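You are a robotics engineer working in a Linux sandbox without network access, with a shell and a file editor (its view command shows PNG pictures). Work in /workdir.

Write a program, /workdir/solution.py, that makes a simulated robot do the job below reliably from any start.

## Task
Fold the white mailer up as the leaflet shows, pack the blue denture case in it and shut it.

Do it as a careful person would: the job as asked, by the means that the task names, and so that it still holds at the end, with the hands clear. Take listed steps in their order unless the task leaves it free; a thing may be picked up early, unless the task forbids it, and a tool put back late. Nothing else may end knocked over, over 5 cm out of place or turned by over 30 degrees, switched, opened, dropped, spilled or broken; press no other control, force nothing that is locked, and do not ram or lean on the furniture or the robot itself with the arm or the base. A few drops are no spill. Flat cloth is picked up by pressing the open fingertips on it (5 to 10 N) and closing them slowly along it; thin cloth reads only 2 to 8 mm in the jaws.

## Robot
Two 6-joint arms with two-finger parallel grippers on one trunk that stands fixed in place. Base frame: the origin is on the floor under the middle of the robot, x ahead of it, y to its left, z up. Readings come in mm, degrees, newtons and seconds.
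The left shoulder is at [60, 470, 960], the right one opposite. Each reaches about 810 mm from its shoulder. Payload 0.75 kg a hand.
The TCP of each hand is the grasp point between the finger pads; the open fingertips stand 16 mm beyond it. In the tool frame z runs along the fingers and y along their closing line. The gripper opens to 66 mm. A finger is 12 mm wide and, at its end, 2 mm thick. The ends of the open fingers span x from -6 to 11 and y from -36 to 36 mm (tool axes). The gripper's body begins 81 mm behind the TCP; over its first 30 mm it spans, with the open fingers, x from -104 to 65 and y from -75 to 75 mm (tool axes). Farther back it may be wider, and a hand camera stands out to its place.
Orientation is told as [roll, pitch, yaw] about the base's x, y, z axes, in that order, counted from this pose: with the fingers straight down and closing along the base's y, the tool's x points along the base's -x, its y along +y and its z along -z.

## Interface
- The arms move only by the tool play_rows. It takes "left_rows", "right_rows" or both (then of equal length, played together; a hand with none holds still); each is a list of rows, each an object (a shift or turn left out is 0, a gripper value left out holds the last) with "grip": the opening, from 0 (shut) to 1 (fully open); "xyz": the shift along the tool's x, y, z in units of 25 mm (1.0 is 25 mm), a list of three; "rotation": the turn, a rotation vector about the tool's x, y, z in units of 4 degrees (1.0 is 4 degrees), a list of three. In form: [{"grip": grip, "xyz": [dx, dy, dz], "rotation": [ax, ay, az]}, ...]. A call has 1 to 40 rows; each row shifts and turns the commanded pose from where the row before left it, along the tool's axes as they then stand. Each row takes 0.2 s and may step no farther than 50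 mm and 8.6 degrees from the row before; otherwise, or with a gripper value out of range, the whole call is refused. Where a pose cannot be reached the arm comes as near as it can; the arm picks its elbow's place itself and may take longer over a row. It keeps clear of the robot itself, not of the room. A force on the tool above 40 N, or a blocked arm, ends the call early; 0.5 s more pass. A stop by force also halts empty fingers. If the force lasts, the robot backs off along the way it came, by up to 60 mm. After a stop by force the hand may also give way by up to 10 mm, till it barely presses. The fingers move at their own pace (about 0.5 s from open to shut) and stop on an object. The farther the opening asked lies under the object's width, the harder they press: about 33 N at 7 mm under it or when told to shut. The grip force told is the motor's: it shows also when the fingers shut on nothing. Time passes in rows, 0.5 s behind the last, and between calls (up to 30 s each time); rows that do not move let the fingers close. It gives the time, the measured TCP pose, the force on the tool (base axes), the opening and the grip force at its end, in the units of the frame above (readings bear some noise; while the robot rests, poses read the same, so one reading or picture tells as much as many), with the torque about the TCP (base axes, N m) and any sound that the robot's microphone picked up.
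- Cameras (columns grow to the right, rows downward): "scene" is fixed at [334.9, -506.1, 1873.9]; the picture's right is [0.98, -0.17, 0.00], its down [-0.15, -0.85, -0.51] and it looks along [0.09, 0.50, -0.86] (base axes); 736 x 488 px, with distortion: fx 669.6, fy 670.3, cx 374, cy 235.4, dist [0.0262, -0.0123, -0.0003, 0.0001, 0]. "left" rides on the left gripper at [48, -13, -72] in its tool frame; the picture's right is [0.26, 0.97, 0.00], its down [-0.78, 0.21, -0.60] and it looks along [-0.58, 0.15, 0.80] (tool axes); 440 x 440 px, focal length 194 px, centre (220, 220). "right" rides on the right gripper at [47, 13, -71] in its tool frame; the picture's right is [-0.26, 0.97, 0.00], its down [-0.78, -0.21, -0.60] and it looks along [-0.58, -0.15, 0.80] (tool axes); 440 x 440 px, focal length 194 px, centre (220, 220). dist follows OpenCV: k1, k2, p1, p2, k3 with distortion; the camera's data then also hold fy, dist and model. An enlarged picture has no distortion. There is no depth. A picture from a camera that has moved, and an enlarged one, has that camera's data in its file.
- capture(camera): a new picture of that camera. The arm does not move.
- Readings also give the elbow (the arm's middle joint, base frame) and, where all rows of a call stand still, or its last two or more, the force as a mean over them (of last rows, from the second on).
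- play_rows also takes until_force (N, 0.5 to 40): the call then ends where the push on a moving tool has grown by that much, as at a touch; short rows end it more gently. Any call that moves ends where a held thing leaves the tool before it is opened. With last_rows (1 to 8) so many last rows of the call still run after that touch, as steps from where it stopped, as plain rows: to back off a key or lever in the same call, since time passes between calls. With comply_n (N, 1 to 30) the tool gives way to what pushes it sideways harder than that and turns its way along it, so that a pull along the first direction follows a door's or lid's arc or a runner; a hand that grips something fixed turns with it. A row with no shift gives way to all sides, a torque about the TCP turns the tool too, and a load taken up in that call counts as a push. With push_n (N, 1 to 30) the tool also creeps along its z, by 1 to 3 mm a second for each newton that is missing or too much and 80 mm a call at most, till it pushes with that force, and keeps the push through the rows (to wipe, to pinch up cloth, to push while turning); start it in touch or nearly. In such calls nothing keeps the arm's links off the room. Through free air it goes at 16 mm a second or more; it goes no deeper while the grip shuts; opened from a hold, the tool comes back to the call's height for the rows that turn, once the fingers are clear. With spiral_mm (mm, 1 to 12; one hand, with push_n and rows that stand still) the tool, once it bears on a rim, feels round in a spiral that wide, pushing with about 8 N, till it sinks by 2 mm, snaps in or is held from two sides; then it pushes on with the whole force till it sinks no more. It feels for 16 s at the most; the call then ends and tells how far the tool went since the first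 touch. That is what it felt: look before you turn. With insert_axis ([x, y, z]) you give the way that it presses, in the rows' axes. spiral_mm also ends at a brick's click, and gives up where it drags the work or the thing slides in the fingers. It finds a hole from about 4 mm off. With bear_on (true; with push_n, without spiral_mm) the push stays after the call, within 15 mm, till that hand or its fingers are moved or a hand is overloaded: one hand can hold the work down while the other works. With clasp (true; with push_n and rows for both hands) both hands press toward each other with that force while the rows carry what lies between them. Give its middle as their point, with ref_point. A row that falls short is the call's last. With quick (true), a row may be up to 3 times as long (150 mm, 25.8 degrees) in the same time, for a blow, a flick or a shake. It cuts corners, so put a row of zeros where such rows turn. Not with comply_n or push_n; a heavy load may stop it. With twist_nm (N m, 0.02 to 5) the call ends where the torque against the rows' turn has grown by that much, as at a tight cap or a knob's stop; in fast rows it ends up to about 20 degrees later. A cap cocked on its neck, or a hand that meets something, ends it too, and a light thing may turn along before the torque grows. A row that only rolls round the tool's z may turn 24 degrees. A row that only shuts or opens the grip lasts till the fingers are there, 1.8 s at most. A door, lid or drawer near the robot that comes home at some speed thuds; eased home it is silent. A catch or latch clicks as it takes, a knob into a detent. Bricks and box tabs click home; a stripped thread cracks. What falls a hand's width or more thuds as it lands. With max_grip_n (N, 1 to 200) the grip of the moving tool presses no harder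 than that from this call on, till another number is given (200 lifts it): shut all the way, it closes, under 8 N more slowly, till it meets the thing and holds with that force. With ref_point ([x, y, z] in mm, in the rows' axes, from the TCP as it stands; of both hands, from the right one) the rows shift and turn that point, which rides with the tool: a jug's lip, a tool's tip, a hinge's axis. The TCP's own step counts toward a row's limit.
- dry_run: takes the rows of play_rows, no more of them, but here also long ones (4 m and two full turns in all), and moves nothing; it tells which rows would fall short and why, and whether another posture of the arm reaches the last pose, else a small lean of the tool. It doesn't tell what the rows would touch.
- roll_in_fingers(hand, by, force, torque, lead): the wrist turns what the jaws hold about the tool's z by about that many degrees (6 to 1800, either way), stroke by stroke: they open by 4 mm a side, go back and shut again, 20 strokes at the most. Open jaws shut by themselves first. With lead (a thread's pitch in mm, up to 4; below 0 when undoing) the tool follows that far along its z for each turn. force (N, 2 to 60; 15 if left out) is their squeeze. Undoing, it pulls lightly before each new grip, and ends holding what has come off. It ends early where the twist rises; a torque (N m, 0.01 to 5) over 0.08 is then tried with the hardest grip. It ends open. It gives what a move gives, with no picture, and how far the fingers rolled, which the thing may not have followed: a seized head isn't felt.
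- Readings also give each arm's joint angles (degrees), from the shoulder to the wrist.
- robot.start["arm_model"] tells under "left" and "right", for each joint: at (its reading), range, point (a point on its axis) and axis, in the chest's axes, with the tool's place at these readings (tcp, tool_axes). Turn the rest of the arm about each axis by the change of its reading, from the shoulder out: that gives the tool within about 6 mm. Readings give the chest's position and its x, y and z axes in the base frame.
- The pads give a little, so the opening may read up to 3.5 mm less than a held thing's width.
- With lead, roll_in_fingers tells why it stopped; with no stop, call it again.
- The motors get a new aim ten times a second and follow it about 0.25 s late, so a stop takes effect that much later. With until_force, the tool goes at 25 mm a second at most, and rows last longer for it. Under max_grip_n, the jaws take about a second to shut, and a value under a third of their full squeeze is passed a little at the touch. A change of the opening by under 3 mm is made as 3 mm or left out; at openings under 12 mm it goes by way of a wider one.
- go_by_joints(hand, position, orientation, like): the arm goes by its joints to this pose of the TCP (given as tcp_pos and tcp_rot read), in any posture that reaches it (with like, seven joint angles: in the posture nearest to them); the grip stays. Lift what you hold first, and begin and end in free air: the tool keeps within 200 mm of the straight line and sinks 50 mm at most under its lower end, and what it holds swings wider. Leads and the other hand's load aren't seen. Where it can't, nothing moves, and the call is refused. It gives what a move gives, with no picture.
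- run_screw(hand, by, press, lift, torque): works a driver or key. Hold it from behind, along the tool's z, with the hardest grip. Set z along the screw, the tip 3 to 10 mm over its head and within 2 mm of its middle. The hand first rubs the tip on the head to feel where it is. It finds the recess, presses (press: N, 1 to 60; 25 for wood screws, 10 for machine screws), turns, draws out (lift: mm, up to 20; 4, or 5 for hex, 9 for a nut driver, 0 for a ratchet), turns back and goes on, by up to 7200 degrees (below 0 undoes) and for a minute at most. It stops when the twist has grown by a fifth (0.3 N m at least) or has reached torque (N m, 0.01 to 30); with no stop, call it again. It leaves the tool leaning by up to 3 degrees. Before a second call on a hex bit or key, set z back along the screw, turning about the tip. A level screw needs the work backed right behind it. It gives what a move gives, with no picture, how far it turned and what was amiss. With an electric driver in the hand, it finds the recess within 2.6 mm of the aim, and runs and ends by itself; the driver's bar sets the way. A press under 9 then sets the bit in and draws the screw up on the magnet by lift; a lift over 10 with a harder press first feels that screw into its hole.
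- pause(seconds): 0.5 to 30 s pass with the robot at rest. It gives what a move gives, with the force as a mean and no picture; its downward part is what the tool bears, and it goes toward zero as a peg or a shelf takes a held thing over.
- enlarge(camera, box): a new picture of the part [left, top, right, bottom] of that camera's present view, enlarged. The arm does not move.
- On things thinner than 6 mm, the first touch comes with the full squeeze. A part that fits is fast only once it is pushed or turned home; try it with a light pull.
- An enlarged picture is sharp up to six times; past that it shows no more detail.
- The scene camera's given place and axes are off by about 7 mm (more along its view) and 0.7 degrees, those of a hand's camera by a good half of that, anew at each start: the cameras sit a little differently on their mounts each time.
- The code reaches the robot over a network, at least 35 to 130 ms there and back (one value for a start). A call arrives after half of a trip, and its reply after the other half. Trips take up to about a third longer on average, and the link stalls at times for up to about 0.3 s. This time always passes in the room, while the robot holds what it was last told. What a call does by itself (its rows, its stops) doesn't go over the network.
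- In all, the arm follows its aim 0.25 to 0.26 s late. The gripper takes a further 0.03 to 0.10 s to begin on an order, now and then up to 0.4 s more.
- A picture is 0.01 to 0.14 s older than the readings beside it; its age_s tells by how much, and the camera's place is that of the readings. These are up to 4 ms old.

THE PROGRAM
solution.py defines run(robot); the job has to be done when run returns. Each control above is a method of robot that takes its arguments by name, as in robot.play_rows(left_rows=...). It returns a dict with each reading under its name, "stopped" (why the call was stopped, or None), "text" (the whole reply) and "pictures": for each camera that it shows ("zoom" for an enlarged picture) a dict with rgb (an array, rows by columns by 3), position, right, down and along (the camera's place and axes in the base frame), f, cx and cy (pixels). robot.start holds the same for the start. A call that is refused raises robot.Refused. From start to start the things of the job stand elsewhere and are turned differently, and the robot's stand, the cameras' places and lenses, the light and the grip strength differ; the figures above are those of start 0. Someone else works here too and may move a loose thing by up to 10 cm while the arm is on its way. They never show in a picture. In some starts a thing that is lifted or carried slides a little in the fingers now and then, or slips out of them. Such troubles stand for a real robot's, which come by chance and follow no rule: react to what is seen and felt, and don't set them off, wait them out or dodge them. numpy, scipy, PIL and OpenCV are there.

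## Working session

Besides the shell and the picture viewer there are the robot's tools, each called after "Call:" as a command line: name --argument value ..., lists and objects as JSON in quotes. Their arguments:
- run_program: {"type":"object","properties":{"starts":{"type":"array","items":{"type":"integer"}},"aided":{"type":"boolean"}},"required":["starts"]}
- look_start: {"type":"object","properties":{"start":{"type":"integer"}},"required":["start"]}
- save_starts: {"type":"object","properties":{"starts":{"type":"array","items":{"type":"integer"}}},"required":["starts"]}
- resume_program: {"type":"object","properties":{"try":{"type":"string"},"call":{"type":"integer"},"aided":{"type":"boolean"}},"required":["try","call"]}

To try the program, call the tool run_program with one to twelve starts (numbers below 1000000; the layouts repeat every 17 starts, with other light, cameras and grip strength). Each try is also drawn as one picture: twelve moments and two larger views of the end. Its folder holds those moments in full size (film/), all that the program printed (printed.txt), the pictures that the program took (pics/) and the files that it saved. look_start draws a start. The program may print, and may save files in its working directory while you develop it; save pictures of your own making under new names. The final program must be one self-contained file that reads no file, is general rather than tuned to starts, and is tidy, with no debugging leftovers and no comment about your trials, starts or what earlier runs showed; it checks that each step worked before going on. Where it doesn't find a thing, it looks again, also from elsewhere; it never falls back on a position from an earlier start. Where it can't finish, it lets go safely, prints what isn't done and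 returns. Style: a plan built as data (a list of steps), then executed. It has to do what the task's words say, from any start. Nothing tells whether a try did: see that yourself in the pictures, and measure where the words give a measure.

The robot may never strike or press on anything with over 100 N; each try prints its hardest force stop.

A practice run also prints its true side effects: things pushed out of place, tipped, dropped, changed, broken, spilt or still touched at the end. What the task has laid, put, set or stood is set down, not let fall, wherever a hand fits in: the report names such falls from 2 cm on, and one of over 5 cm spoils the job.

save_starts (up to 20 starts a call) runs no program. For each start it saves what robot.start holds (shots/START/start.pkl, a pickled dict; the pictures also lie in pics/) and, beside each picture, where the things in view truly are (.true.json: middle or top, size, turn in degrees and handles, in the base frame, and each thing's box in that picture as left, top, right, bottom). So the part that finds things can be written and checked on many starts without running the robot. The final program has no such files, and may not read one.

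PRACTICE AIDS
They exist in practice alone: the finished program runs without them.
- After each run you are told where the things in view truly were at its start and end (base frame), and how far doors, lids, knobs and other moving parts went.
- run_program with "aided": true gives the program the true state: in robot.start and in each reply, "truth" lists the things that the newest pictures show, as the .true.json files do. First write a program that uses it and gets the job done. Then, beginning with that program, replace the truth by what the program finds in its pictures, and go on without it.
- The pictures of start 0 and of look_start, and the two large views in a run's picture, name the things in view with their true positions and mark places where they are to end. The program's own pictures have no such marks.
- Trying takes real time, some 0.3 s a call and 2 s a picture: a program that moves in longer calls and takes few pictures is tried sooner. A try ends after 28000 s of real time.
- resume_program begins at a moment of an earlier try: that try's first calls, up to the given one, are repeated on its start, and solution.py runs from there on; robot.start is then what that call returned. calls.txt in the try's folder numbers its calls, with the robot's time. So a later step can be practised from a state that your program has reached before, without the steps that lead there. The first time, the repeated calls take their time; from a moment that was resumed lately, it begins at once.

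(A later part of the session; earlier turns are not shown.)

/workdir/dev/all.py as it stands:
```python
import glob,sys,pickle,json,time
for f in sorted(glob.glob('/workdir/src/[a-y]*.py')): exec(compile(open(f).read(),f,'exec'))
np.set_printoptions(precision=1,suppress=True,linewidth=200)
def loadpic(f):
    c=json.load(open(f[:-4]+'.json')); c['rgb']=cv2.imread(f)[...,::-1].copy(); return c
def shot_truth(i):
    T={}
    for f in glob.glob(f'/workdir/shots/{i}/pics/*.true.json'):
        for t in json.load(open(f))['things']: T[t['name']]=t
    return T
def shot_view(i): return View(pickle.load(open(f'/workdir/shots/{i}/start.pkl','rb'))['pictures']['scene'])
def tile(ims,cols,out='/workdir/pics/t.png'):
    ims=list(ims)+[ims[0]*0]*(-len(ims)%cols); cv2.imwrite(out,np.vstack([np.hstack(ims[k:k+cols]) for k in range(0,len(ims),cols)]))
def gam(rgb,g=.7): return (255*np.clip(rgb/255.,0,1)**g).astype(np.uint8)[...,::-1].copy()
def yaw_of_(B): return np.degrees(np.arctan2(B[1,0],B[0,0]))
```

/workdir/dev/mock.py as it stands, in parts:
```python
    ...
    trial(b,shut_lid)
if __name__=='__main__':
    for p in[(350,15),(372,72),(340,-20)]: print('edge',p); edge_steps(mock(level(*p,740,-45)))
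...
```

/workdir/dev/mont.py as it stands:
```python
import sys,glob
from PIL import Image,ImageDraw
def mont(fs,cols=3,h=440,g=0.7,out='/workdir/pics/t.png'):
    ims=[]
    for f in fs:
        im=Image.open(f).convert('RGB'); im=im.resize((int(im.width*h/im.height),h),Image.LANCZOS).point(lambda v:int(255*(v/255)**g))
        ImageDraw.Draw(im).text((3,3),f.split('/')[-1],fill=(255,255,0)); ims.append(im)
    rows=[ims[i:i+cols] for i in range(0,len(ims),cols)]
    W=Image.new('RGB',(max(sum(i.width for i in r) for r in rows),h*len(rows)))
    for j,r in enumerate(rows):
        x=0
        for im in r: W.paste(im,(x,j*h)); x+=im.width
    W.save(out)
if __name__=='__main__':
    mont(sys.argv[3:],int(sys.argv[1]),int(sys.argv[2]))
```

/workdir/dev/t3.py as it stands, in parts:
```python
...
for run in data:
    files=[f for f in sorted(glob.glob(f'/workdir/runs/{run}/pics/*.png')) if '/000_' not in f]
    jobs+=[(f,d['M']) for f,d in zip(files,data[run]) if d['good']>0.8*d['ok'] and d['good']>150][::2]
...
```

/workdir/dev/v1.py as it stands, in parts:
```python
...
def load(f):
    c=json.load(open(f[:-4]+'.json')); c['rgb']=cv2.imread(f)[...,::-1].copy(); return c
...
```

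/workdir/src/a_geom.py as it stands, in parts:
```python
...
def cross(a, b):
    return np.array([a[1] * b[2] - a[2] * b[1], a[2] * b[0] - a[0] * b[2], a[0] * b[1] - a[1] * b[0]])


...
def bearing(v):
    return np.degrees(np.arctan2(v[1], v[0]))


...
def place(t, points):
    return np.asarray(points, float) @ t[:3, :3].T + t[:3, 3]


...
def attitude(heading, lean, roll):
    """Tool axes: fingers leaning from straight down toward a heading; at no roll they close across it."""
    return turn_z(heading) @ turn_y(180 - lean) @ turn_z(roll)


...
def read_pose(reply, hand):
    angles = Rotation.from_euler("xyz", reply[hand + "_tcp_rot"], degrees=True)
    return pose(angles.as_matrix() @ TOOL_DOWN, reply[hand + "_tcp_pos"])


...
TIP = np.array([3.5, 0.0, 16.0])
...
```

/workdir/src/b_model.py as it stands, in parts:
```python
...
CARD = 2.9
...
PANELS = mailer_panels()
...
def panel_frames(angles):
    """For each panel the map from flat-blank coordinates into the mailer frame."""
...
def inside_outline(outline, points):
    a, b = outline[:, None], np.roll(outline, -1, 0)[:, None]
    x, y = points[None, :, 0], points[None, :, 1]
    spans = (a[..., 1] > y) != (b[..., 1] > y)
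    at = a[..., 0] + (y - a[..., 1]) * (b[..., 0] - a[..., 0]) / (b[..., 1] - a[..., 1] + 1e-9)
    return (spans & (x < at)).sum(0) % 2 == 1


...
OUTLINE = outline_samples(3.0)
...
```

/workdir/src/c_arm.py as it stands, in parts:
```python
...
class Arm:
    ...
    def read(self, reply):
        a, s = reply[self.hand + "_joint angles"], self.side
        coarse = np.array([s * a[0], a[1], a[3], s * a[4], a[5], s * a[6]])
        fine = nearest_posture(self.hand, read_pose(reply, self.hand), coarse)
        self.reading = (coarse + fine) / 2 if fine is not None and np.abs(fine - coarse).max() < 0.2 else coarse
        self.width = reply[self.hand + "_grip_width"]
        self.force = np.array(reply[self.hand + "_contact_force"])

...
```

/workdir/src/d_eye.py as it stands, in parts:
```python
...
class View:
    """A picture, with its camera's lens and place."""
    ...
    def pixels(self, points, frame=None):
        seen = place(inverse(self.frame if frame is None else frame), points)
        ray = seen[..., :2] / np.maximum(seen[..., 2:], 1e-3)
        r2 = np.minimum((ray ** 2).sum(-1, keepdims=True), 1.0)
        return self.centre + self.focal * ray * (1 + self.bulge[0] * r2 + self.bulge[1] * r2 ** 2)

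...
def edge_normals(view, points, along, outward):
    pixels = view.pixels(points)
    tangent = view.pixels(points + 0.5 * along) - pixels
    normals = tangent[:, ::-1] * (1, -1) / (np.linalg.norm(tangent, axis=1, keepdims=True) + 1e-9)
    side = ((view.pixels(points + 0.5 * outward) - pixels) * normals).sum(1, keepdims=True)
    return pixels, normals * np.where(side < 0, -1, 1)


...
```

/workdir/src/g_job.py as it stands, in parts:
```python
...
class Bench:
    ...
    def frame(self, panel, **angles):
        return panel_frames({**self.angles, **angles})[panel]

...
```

View /workdir/pics/t.png

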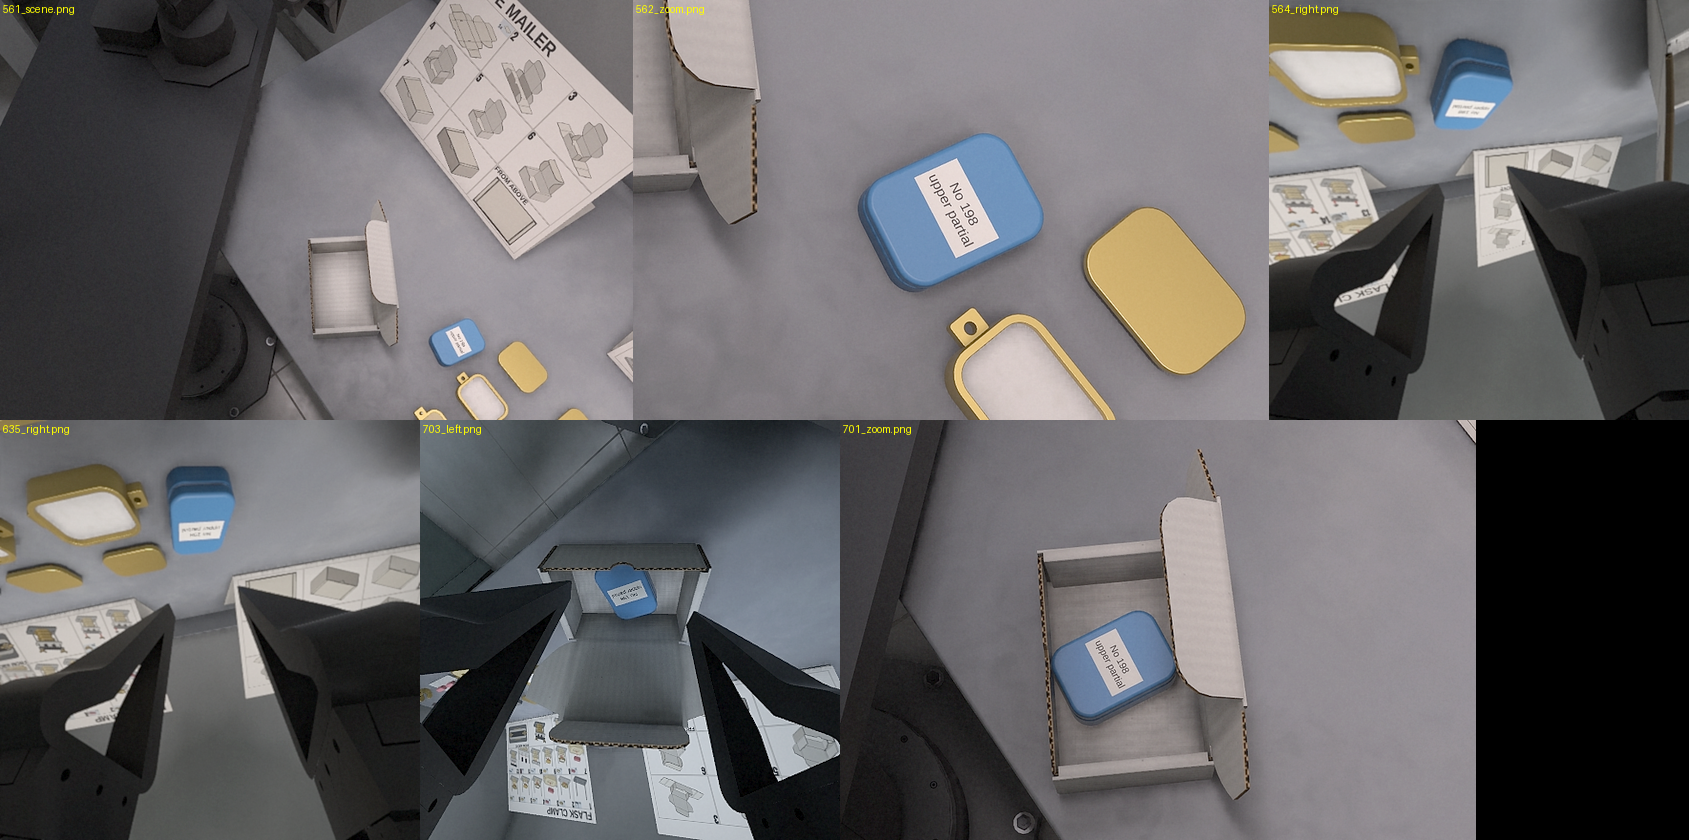

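```bash
cd /workdir && export OMP_NUM_THREADS=1 && cat > dev/t20.py <<'P'
exec(open('/workdir/dev/all.py').read())
L=pickle.load(open('runs/052_start16/log.pkl','rb'))['log']
for e in L:
    if e['n'] in (68,69,70,71,520,521,522,523,545,546,569,570,593,594,595):
        T=read_pose(e['reply'],'right'); z=T[:3,2]; h=bearing(z); l=np.degrees(np.arccos(-z[2])); r=bearing((attitude(h,l,0).T@T[:3,:3])[:,0])
        print(e['n'],e['where'],place(T,TIP),np.array([h,l,r]),e['reply']['right_joint angles'],e['reply']['right_contact_force'])
P
python3 dev/t20.py; grep -E "^\[(6[5-9]|7[0-6])\]" runs/052_start16/printed.txt | cut -c1-150;  grep -E "^\[1\]" runs/052_start16/printed.txt | cut -c100-250
```

```text
68 settle<approach [491.9  38.5 777.7] [20.9 45.1  1.6] [57.4, 55.1, 0.0, 64.9, -52.3, 32.2, 76.7] [3.7, 5.5, -2.7]
69 press<slide_case [493.7  38.4 771.2] [20.7 44.2  2.7] [57.1, 56.3, 0.0, 63.3, -50.0, 32.6, 75.6] [-1.1, -2.0, 11.9]
70 follow<slide_case [525.1  18.3 771.4] [19.3 43.9  2.2] [53.4, 57.0, 0.0, 61.7, -47.5, 31.8, 71.0] [-5.9, -3.4, 11.5]
71 follow<slide_case [541.3  19.  771.3] [20.1 44.9  1. ] [52.1, 58.9, 0.0, 58.3, -46.5, 31.1, 66.9] [-5.9, -2.3, 10.5]
520 settle<approach [593.   -8.3 777.9] [67.1 53.1  0.2] [33.2, 61.5, 0.0, 56.4, 63.7, 29.8, -82.2] [7.0, 4.4, -3.4]
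521 press<slide_case [594.7  -6.3 772.8] [67.1 52.2 -1.7] [33.3, 62.9, 0.0, 53.9, 60.3, 30.4, -80.6] [-3.0, -2.2, 11.8]
522 follow<slide_case [567.8 -16.  771.2] [68.1 51.5 -3. ] [33.9, 57.5, 0.0, 65.3, 68.5, 28.3, -92.0] [3.6, 1.7, 5.6]
523 follow<slide_case [546.1 -32.1 760. ] [67.6 51.4 -0.6] [33.9, 54.0, 0.0, 75.4, 80.8, 26.1, -103.0] [1.9, 2.6, -0.6]
545 press<slide_case [594.1  -2.6 772.6] [67.8 52.4 -0.9] [33.5, 63.5, 0.0, 52.9, 60.1, 31.0, -79.8] [-2.0, 0.2, 12.4]
546 follow<slide_case [568.7 -13.5 771.2] [68.3 51.6 -2.9] [34.0, 58.0, 0.0, 64.4, 68.0, 28.5, -91.2] [3.3, 2.5, 5.9]
569 press<slide_case [595.   -2.7 772.9] [67.1 52.1 -1.8] [33.7, 63.4, 0.0, 52.9, 59.2, 30.4, -79.2] [-2.9, -1.3, 11.2]
570 follow<slide_case [566.8 -12.7 771.3] [68.1 51.4 -3.4] [34.3, 57.7, 0.0, 64.9, 68.0, 28.0, -91.5] [3.6, 2.1, 5.6]
593 press<slide_case [593.3  -1.3 772.3] [51.4 44.8 -0.3] [38.6, 61.0, 0.0, 53.8, 23.5, 22.9, -31.3] [-2.2, -0.5, 9.9]
594 follow<slide_case [571.2 -19.6 772.4] [56.2 44.1 -1.8] [37.3, 55.4, 0.0, 64.9, 38.1, 21.4, -51.7] [6.0, 2.8, 4.8]
595 follow<slide_case [555.3 -33.8 772.2] [60.8 45.1 -0.7] [35.9, 52.2, 0.0, 72.3, 53.6, 21.8, -70.5] [3.9, 3.8, 5.2]
[65] 140s play approach<press r:e[ 0.4 -1.7 -2.2] F[ 3. -6.  1.] w38 
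[66] 141s play settle<approach r:e[-0.6 -0.1 -0.6] F[ 2. -5.  2.] w38 
[67] 142s play settle<approach r:e[-0.6  2.1  1. ] F[-1.  5. -2.] w38 
[68] 142s play settle<approach r:e[0.7 0.2 0.8] F[-2.  6. -3.] w38 
[69] 144s play press<slide_case r:e[ 0.  -3.7 -0.1] F[ 1. -2. 12.] w38 
[70] 145s play follow<slide_case r:e[12.9 -3.8 -0.1] F[-1. -7. 12.] w38 C=(529,21,754,-59,0)
[71] 146s play follow<slide_case r:e[-0.2 -2.4 -0.1] F[-2. -6. 10.] w38 C=(545,22,754,-58,0)
[72] 147s play follow<slide_case r:e[ 2.1 -0.1 -0.4] F[-2. -7. 12.] w38 C=(572,11,754,-57,0)
[73] 149s play follow<slide_case r:e[ 0.5 -0.  -0.7] F[-2. -6. 11.] w38 C=(595,2,754,-57,0)
[74] 149s play follow<slide_case r:e[ 1.2  0.5 -0.4] F[-2. -4. 11.] w38 C=(596,2,754,-57,0)
[75] 152s play withdraw<unpress r:e[2.2 1.5 0.9] F[-0.  6. -1.] w38 C=(595,1,754,-57,0)
[76] 154s play rest<withdraw 
w=0 lfe=0 li=0 M=(307,134,741,-51,0) C=(498,41,754,-58,0)
```

```bash
cd /workdir && export OMP_NUM_THREADS=1 && cat > dev/t20.py <<'P'
exec(open('/workdir/dev/all.py').read())
L=pickle.load(open('runs/052_start16/log.pkl','rb'))['log']; S={}
for e in L:
    for t in e['reply'].get('truth',[]):
        if 'mailer' in t['name']: continue
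        c=np.array(t.get('centre',t.get('top',[0,0,0])))
        if t['name'] not in S or np.abs(S[t['name']]-c).max()>1: S[t['name']]=c; print(e['n'],t['name'],c,t.get('size'),t.get('yaw'))
P
python3 dev/t20.py | grep -v denture | head -30;  python3 dev/mont.py 3 420 runs/052_start16/film/{08,09,10}*
```

```text
1 flask bottom [ 576. -146.  754.] [98.0, 54.0, 29.0] -45.0
2 leaflet [622. 383. 873.] [420.0, 193.0, 265.0] -49.0
63 flask middle [639. -82. 750.] [98.0, 54.0, 20.0] -45.0
63 flask lid [703. -18. 745.] [74.0, 54.0, 11.0] -45.0
70 flask middle [ 728. -171.  750.] [98.0, 54.0, 20.0] -45.0
71 flask middle [639. -82. 750.] [98.0, 54.0, 20.0] -45.0
71 flask middle [ 728. -171.  750.] [98.0, 54.0, 20.0] -45.0
72 flask middle [639. -82. 750.] [98.0, 54.0, 20.0] -45.0
72 flask middle [ 728. -171.  750.] [98.0, 54.0, 20.0] -45.0
72 flask lid [ 791. -107.  745.] [74.0, 54.0, 11.0] -45.0
72 flask bottom [ 664. -234.  754.] [98.0, 54.0, 29.0] -45.0
73 flask middle [639. -82. 750.] [98.0, 54.0, 20.0] -45.0
73 flask lid [703. -18. 745.] [74.0, 54.0, 11.0] -45.0
73 flask bottom [ 576. -146.  754.] [98.0, 54.0, 29.0] -45.0
73 flask middle [ 728. -171.  750.] [98.0, 54.0, 20.0] -45.0
73 flask lid [ 791. -107.  745.] [74.0, 54.0, 11.0] -45.0
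73 flask bottom [ 664. -234.  754.] [98.0, 54.0, 29.0] -45.0
74 flask middle [639. -82. 750.] [98.0, 54.0, 20.0] -45.0
74 flask lid [703. -18. 745.] [74.0, 54.0, 11.0] -45.0
74 flask bottom [ 576. -146.  754.] [98.0, 54.0, 29.0] -45.0
74 flask middle [ 728. -171.  750.] [98.0, 54.0, 20.0] -45.0
74 flask lid [ 791. -107.  745.] [74.0, 54.0, 11.0] -45.0
74 flask bottom [ 664. -234.  754.] [98.0, 54.0, 29.0] -45.0
75 flask middle [639. -82. 750.] [98.0, 54.0, 20.0] -45.0
75 flask bottom [ 576. -146.  754.] [98.0, 54.0, 29.0] -45.0
75 flask lid [703. -18. 745.] [74.0, 54.0, 11.0] -45.0
75 flask middle [ 728. -171.  750.] [98.0, 54.0, 20.0] -45.0
75 flask bottom [ 664. -234.  754.] [98.0, 54.0, 29.0] -45.0
95 flask bottom [ 576. -146.  754.] [98.0, 54.0, 29.0] -45.0
96 flask middle [639. -82. 750.] [98.0, 54.0, 20.0] -45.0
```

View /workdir/pics/t.png

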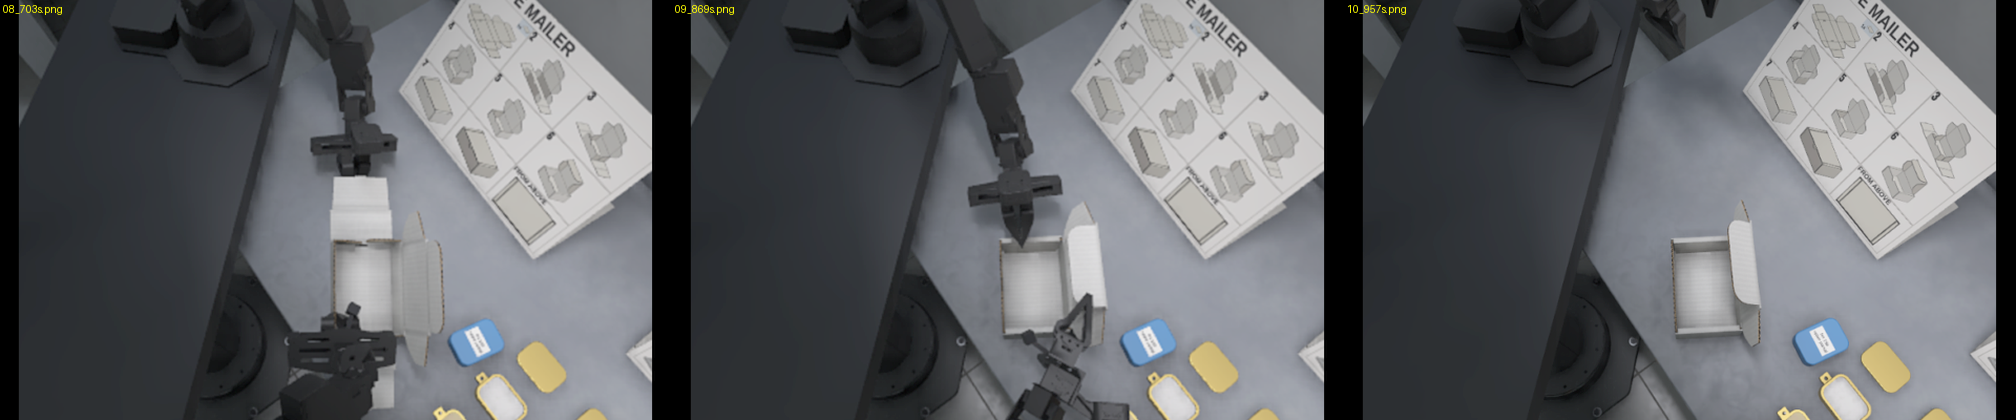

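```bash
cd /workdir && export OMP_NUM_THREADS=1 && cat > dev/looks.py <<'P'
exec(open('/workdir/dev/all.py').read())
import os
def load_looks(run):
    d=glob.glob('/workdir/runs/'+run+'*')[0]; P=pickle.load(open(d+'/log.pkl','rb'))
    pics=[f for f in sorted(glob.glob(d+'/pics/*_zoom.png'),key=lambda f:int(os.path.basename(f).split('_')[0]))]
    calls=[e['n'] for e in P['log'] if e['name']=='enlarge']; pics=pics[len(pics)-len(calls):]; m=dict(zip(calls,pics)); out=[]
    for L in P['looks']:
        L=dict(L); L['file']=m[L['n']]; L['run']=os.path.basename(d); out.append(L)
    return out
def view_of(L):
    v=View(loadpic(L['file'])); v.frame=L['frame']; return v
def draw(v,box,angles,im=None,col=(0,255,0)):
    im=gam(v.rgb) if im is None else im
    for k,F in panel_frames(angles).items():
        o=PANELS[k][3]; p=v.pixels(place(box@F,np.c_[o,np.full(len(o),CARD/2)]))
        cv2.polylines(im,[np.rint(p*16).astype(np.int32)],True,col,1,cv2.LINE_AA,4)
    return im
if __name__=='__main__':
    A=load_looks('052_start16'); print([(i,L['n'],L['where']) for i,L in enumerate(A)])
    B=load_looks('052_start0'); print([(i,L['n'],L['where']) for i,L in enumerate(B)])
    ims=[]
    for L in (A[11],A[19],A[24],B[17],B[24],B[26]):
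        v=view_of(L); im=gam(v.rgb); cv2.putText(im,f"{L['run']} {L['n']}",(5,15),0,.5,(0,255,255)); ims.append(im)
    tile(ims,2)
P
python3 dev/looks.py
```

```text
[(0, 60, 'look<case_is_clear'), (1, 77, 'look<case_is_clear'), (2, 80, 'look<overhangs'), (3, 82, 'look<confirm'), (4, 104, 'look<overhangs'), (5, 106, 'look<confirm'), (6, 121, 'look<overhangs'), (7, 157, 'look<check'), (8, 159, 'look<confirm'), (9, 183, 'look<check'), (10, 184, 'look<check'), (11, 186, 'look<confirm'), (12, 192, 'look<raise_back'), (13, 219, 'look<check'), (14, 220, 'look<check'), (15, 222, 'look<confirm'), (16, 244, 'look<check'), (17, 245, 'look<is_at_work'), (18, 247, 'look<confirm'), (19, 254, 'look<carry_to_work'), (20, 259, 'look<is_at_work'), (21, 260, 'look<check'), (22, 262, 'look<confirm'), (23, 268, 'look<fold_ears'), (24, 288, 'look<fold_ears'), (25, 310, 'look<check'), (26, 311, 'look<check'), (27, 313, 'look<confirm'), (28, 321, 'look<fold_ears'), (29, 340, 'look<fold_ears'), (30, 364, 'look<check'), (31, 365, 'look<check'), (32, 367, 'look<confirm'), (33, 392, 'look<fold_side'), (34, 420, 'look<check'), (35, 421, 'look<check'), (36, 423, 'look<confirm'), (37, 439, 'look<fold_side'), (38, 468, 'look<check'), (39, 469, 'look<check'), (40, 471, 'look<confirm'), (41, 481, 'look<fold_tuck'), (42, 483, 'look<confirm'), (43, 491, 'look<fold_tuck'), (44, 512, 'look<check'), (45, 513, 'look<is_packed'), (46, 532, 'look<case_in_box'), (47, 536, 'look<is_packed'), (48, 556, 'look<case_in_box'), (49, 560, 'look<is_packed'), (50, 580, 'look<case_in_box'), (51, 584, 'look<is_packed'), (52, 603, 'look<case_in_box'), (53, 607, 'look<is_packed'), (54, 621, 'look<pack_case'), (55, 630, 'look<case_in_box'), (56, 636, 'look<confirm'), (57, 653, 'look<case_in_box'), (58, 659, 'look<case_in_box'),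 (59, 665, 'look<case_in_box')]
[(0, 59, 'look<case_is_clear'), (1, 62, 'look<overhangs'), (2, 64, 'look<confirm'), (3, 82, 'look<overhangs'), (4, 116, 'look<check'), (5, 118, 'look<confirm'), (6, 142, 'look<check'), (7, 143, 'look<check'), (8, 145, 'look<confirm'), (9, 152, 'look<raise_back'), (10, 179, 'look<check'), (11, 180, 'look<check'), (12, 182, 'look<confirm'), (13, 205, 'look<check'), (14, 206, 'look<is_at_work'), (15, 208, 'look<confirm'), (16, 215, 'look<carry_to_work'), (17, 220, 'look<is_at_work'), (18, 221, 'look<check'), (19, 223, 'look<confirm'), (20, 231, 'look<fold_ears'), (21, 252, 'look<fold_ears'), (22, 276, 'look<check'), (23, 277, 'look<check'), (24, 279, 'look<confirm'), (25, 287, 'look<fold_ears'), (26, 308, 'look<fold_ears'), (27, 332, 'look<check'), (28, 333, 'look<check'), (29, 335, 'look<confirm'), (30, 359, 'look<fold_side'), (31, 389, 'look<check'), (32, 391, 'look<confirm'), (33, 415, 'look<fold_side'), (34, 447, 'look<check'), (35, 449, 'look<confirm'), (36, 474, 'look<fold_side'), (37, 506, 'look<check')]
```

View /workdir/pics/t.png

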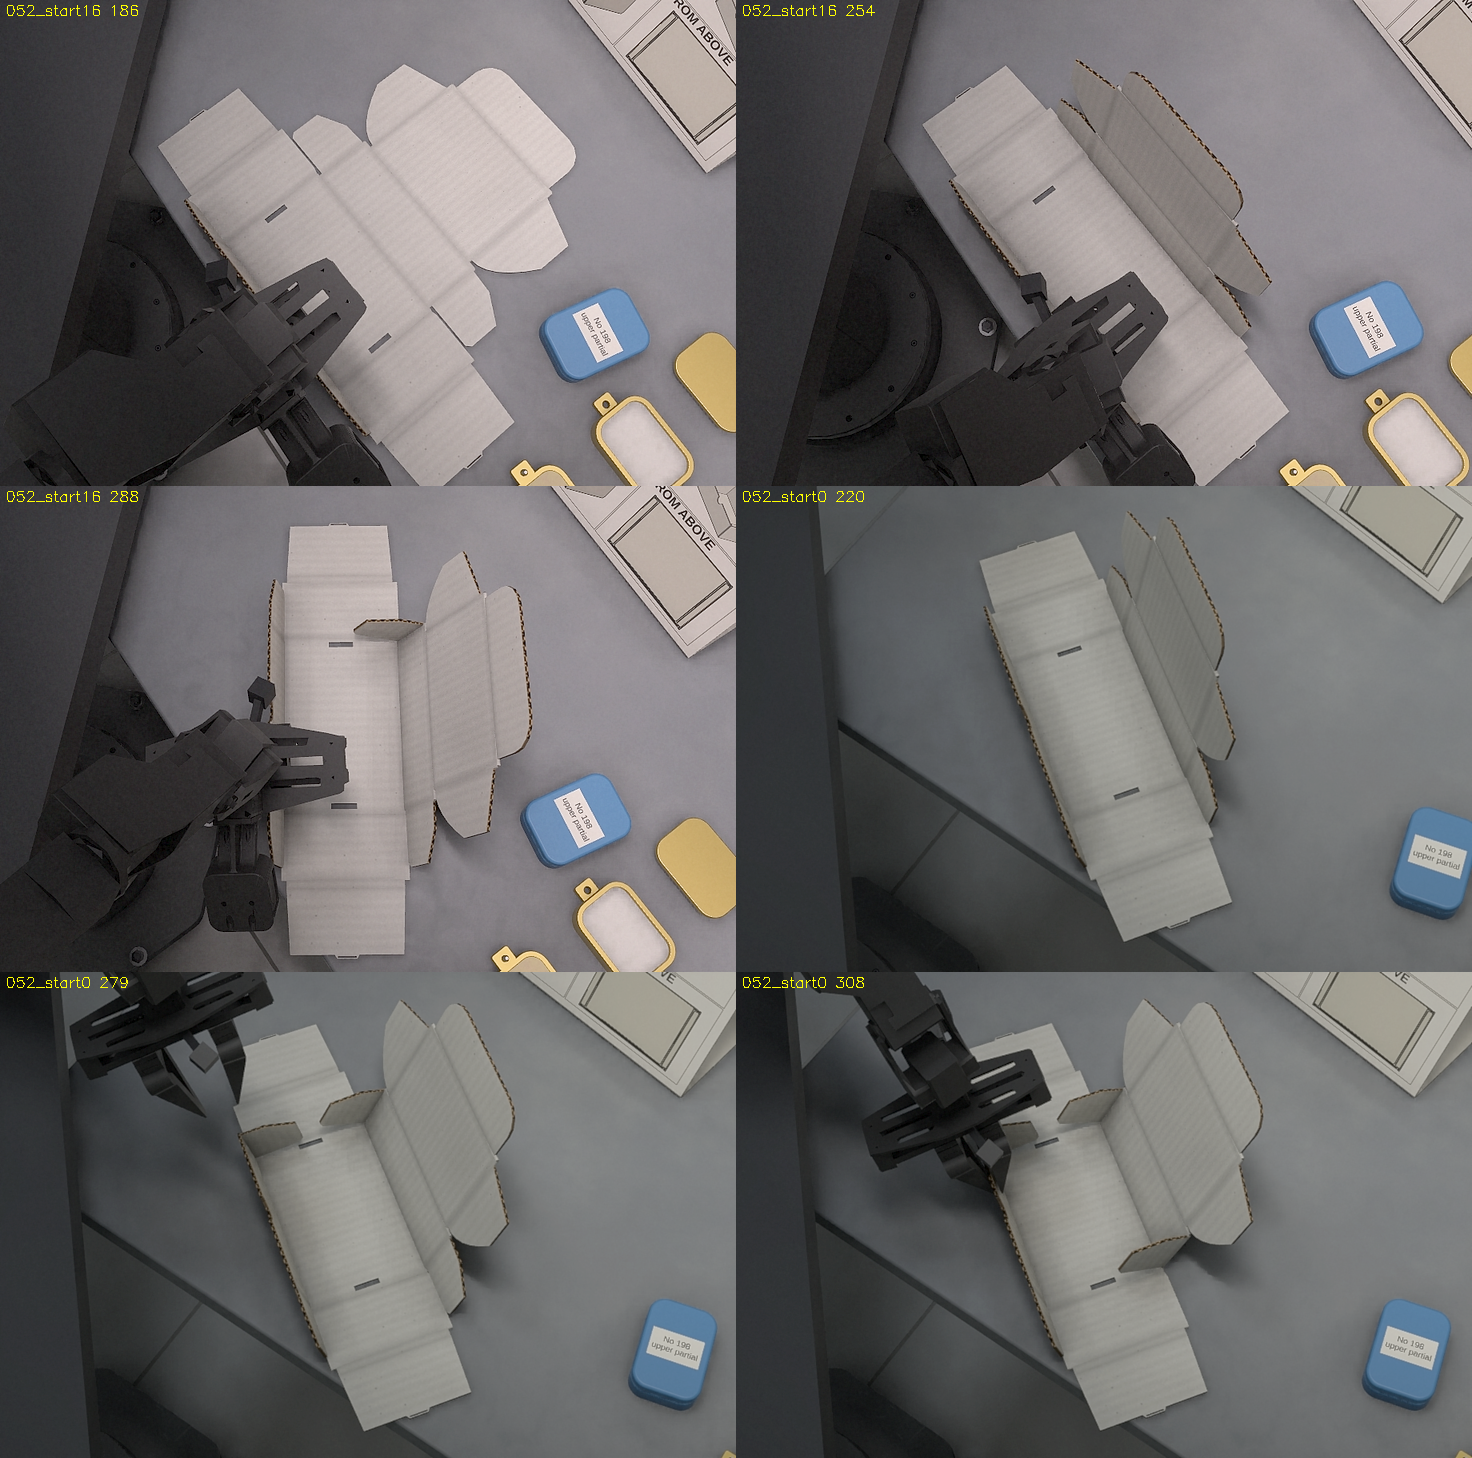

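```bash
cd /workdir && export OMP_NUM_THREADS=1 && cat > src/e_ashape.py <<'P'


# ---------------------------------------------------------------- the mailer in any state of folding

NAMES = list(PANELS)
PARENT = np.array([NAMES.index(panel[0] or "floor") for panel in PANELS.values()])


def edge_table():
    """Points on the cut edges, and on both faces of each crease: panel, point, outward normal, and face (0 if cut)."""
    panel, points, normals, cut = OUTLINE
    pivots, aways = (np.array([p[k] for p in PANELS.values()], float)[panel] for k in (1, 2))
    hinge = ~cut & (panel > 0) & (np.abs(((points - pivots) * aways).sum(1)) < 0.1)
    rows = [np.c_[panel, points, normals, np.full(len(panel), face)][chosen]
            for face, chosen in ((0, cut), (1, hinge), (-1, hinge))]
    return np.vstack(rows)


def panel_map():
    """For each square millimetre of the flat blank, the panel that it belongs to."""
    cells = np.stack(np.meshgrid(np.arange(-200, 201.0), np.arange(-110, 261.0), indexing="ij"), -1)
    owner = np.full(cells.shape[:2], -1)
    for k, panel in enumerate(PANELS.values()):
        owner[inside_outline(panel[3], cells.reshape(-1, 2) + 0.01).reshape(owner.shape)] = k
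    return owner


EDGES, PANEL_MAP = edge_table(), panel_map()


def frames_of(box, angles):
    return box @ np.array(list(panel_frames(angles).values()))


def hidden_by_panels(frames, points, eye):
    """For each panel and each point, whether the panel stands between the point and the eye."""
    local = (points - frames[:, None, :3, 3]) @ frames[:, :3, :3]
    ray = (eye - frames[:, None, :3, 3]) @ frames[:, :3, :3] - local
    share = (CARD / 2 - local[..., 2]) / (ray[..., 2] + 1e-9)
    cells = np.clip(local[..., :2] + share[..., None] * ray[..., :2] + (200.5, 110.5), 0, (400, 370)).astype(int)
    return (share > 0.001) & (PANEL_MAP[cells[..., 0], cells[..., 1]] == np.arange(len(frames))[:, None])


class Outlook:
    """The edges of the mailer that a camera would see, were it to stand so."""

    def __init__(self, view, box, angles, edges=EDGES):
        frames, eye = frames_of(box, angles), view.frame[:3, 3]
        panel, face = edges[:, 0].astype(int), edges[:, 5]
        eyes = ((eye - frames[:, None, :3, 3]) @ frames[:, :3, :3])[:, 0]
        facing, bend = np.sign(eyes[:, 2] - CARD / 2), np.array([angles.get(name, 0.0) for name in NAMES])[panel]
        side = np.where(face == 0, facing[panel], face)
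        mitre = -face * CARD / 2 * np.tan(np.radians(np.clip(bend, -100, 100) / 2))
        flat = np.c_[edges[:, 1:3] + mitre[:, None] * edges[:, 3:5], CARD / 2 * (1 + side)]
        self.panel, self.flat = panel, flat
        points = self.points(frames)
        hidden = hidden_by_panels(frames, points, eye)
        hidden[panel, np.arange(len(panel))] = False
        hidden[np.where(face == 0, panel, PARENT[panel]), np.arange(len(panel))] = False
        seen = ~hidden.any(0) & ((face == 0) | (np.abs(bend) > 25) & ((facing[panel] == face) | (facing[PARENT[panel]] == face)))
        self.panel, self.flat, self.cut, points = panel[seen], flat[seen], face[seen] == 0, points[seen]
        axes, normal = frames[self.panel, :3, :3], edges[seen, 3:5]
        outward, through = (axes[..., :2] @ normal[..., None])[..., 0], -CARD * side[seen, None] * axes[..., 2]
        striped = self.cut & (((eye - points) * outward).sum(1) > 0)
        along = np.cross(axes[..., 2], outward)
        self.pixels, self.normals = edge_normals(view, points, along, outward + striped[:, None] * through)
        self.stripe = striped * ((view.pixels(points + through) - self.pixels) * self.normals).sum(1)
        slant_ = np.linalg.norm(np.cross(along, (eye - points) / np.linalg.norm(eye - points, axis=1, keepdims=True)), axis=1)
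        self.weight = slant_ * np.where(self.cut, 1.0, 0.5)

    def points(self, frames):
        return (frames[self.panel, :3, :3] @ self.flat[..., None])[..., 0] + frames[self.panel, :3, 3]
P
cat > dev/t21.py <<'P'
exec(open('/workdir/dev/looks.py').read().split("if __name__")[0])
A=load_looks('052_start16'); B=load_looks('052_start0'); ims=[]
for L in (A[34],A[44],B[31],B[26]):
    v=view_of(L); t=time.time(); o=Outlook(v,*L['true']); print(time.time()-t,len(o.panel),len(EDGES),v.focal[0]/1300)
    c=o.pixels.mean(0); x0,y0=np.clip(c-(184,200),0,(368,88)).astype(int)
    im=cv2.resize(gam(v.rgb)[y0:y0+400,x0:x0+368],None,fx=2,fy=2,interpolation=cv2.INTER_CUBIC)
    for p,n,s,cut in zip(o.pixels,o.normals,o.stripe,o.cut):
        q=(p-(x0,y0)+.5)*2-.5; cv2.circle(im,tuple(np.rint(q*16).astype(int)),12,(0,0,255) if s>1 else (0,255,0) if cut else (255,0,0),-1,cv2.LINE_AA,4)
    ims.append(im)
tile(ims,2)
P
python3 dev/t21.py
```

```text
0.002980470657348633 786 1630 0.8385384615384615
0.002785921096801758 815 1630 1.1260769230769232
0.0030078887939453125 856 1630 1.1360769230769232
0.0027310848236083984 775 1630 1.1207692307692307
```

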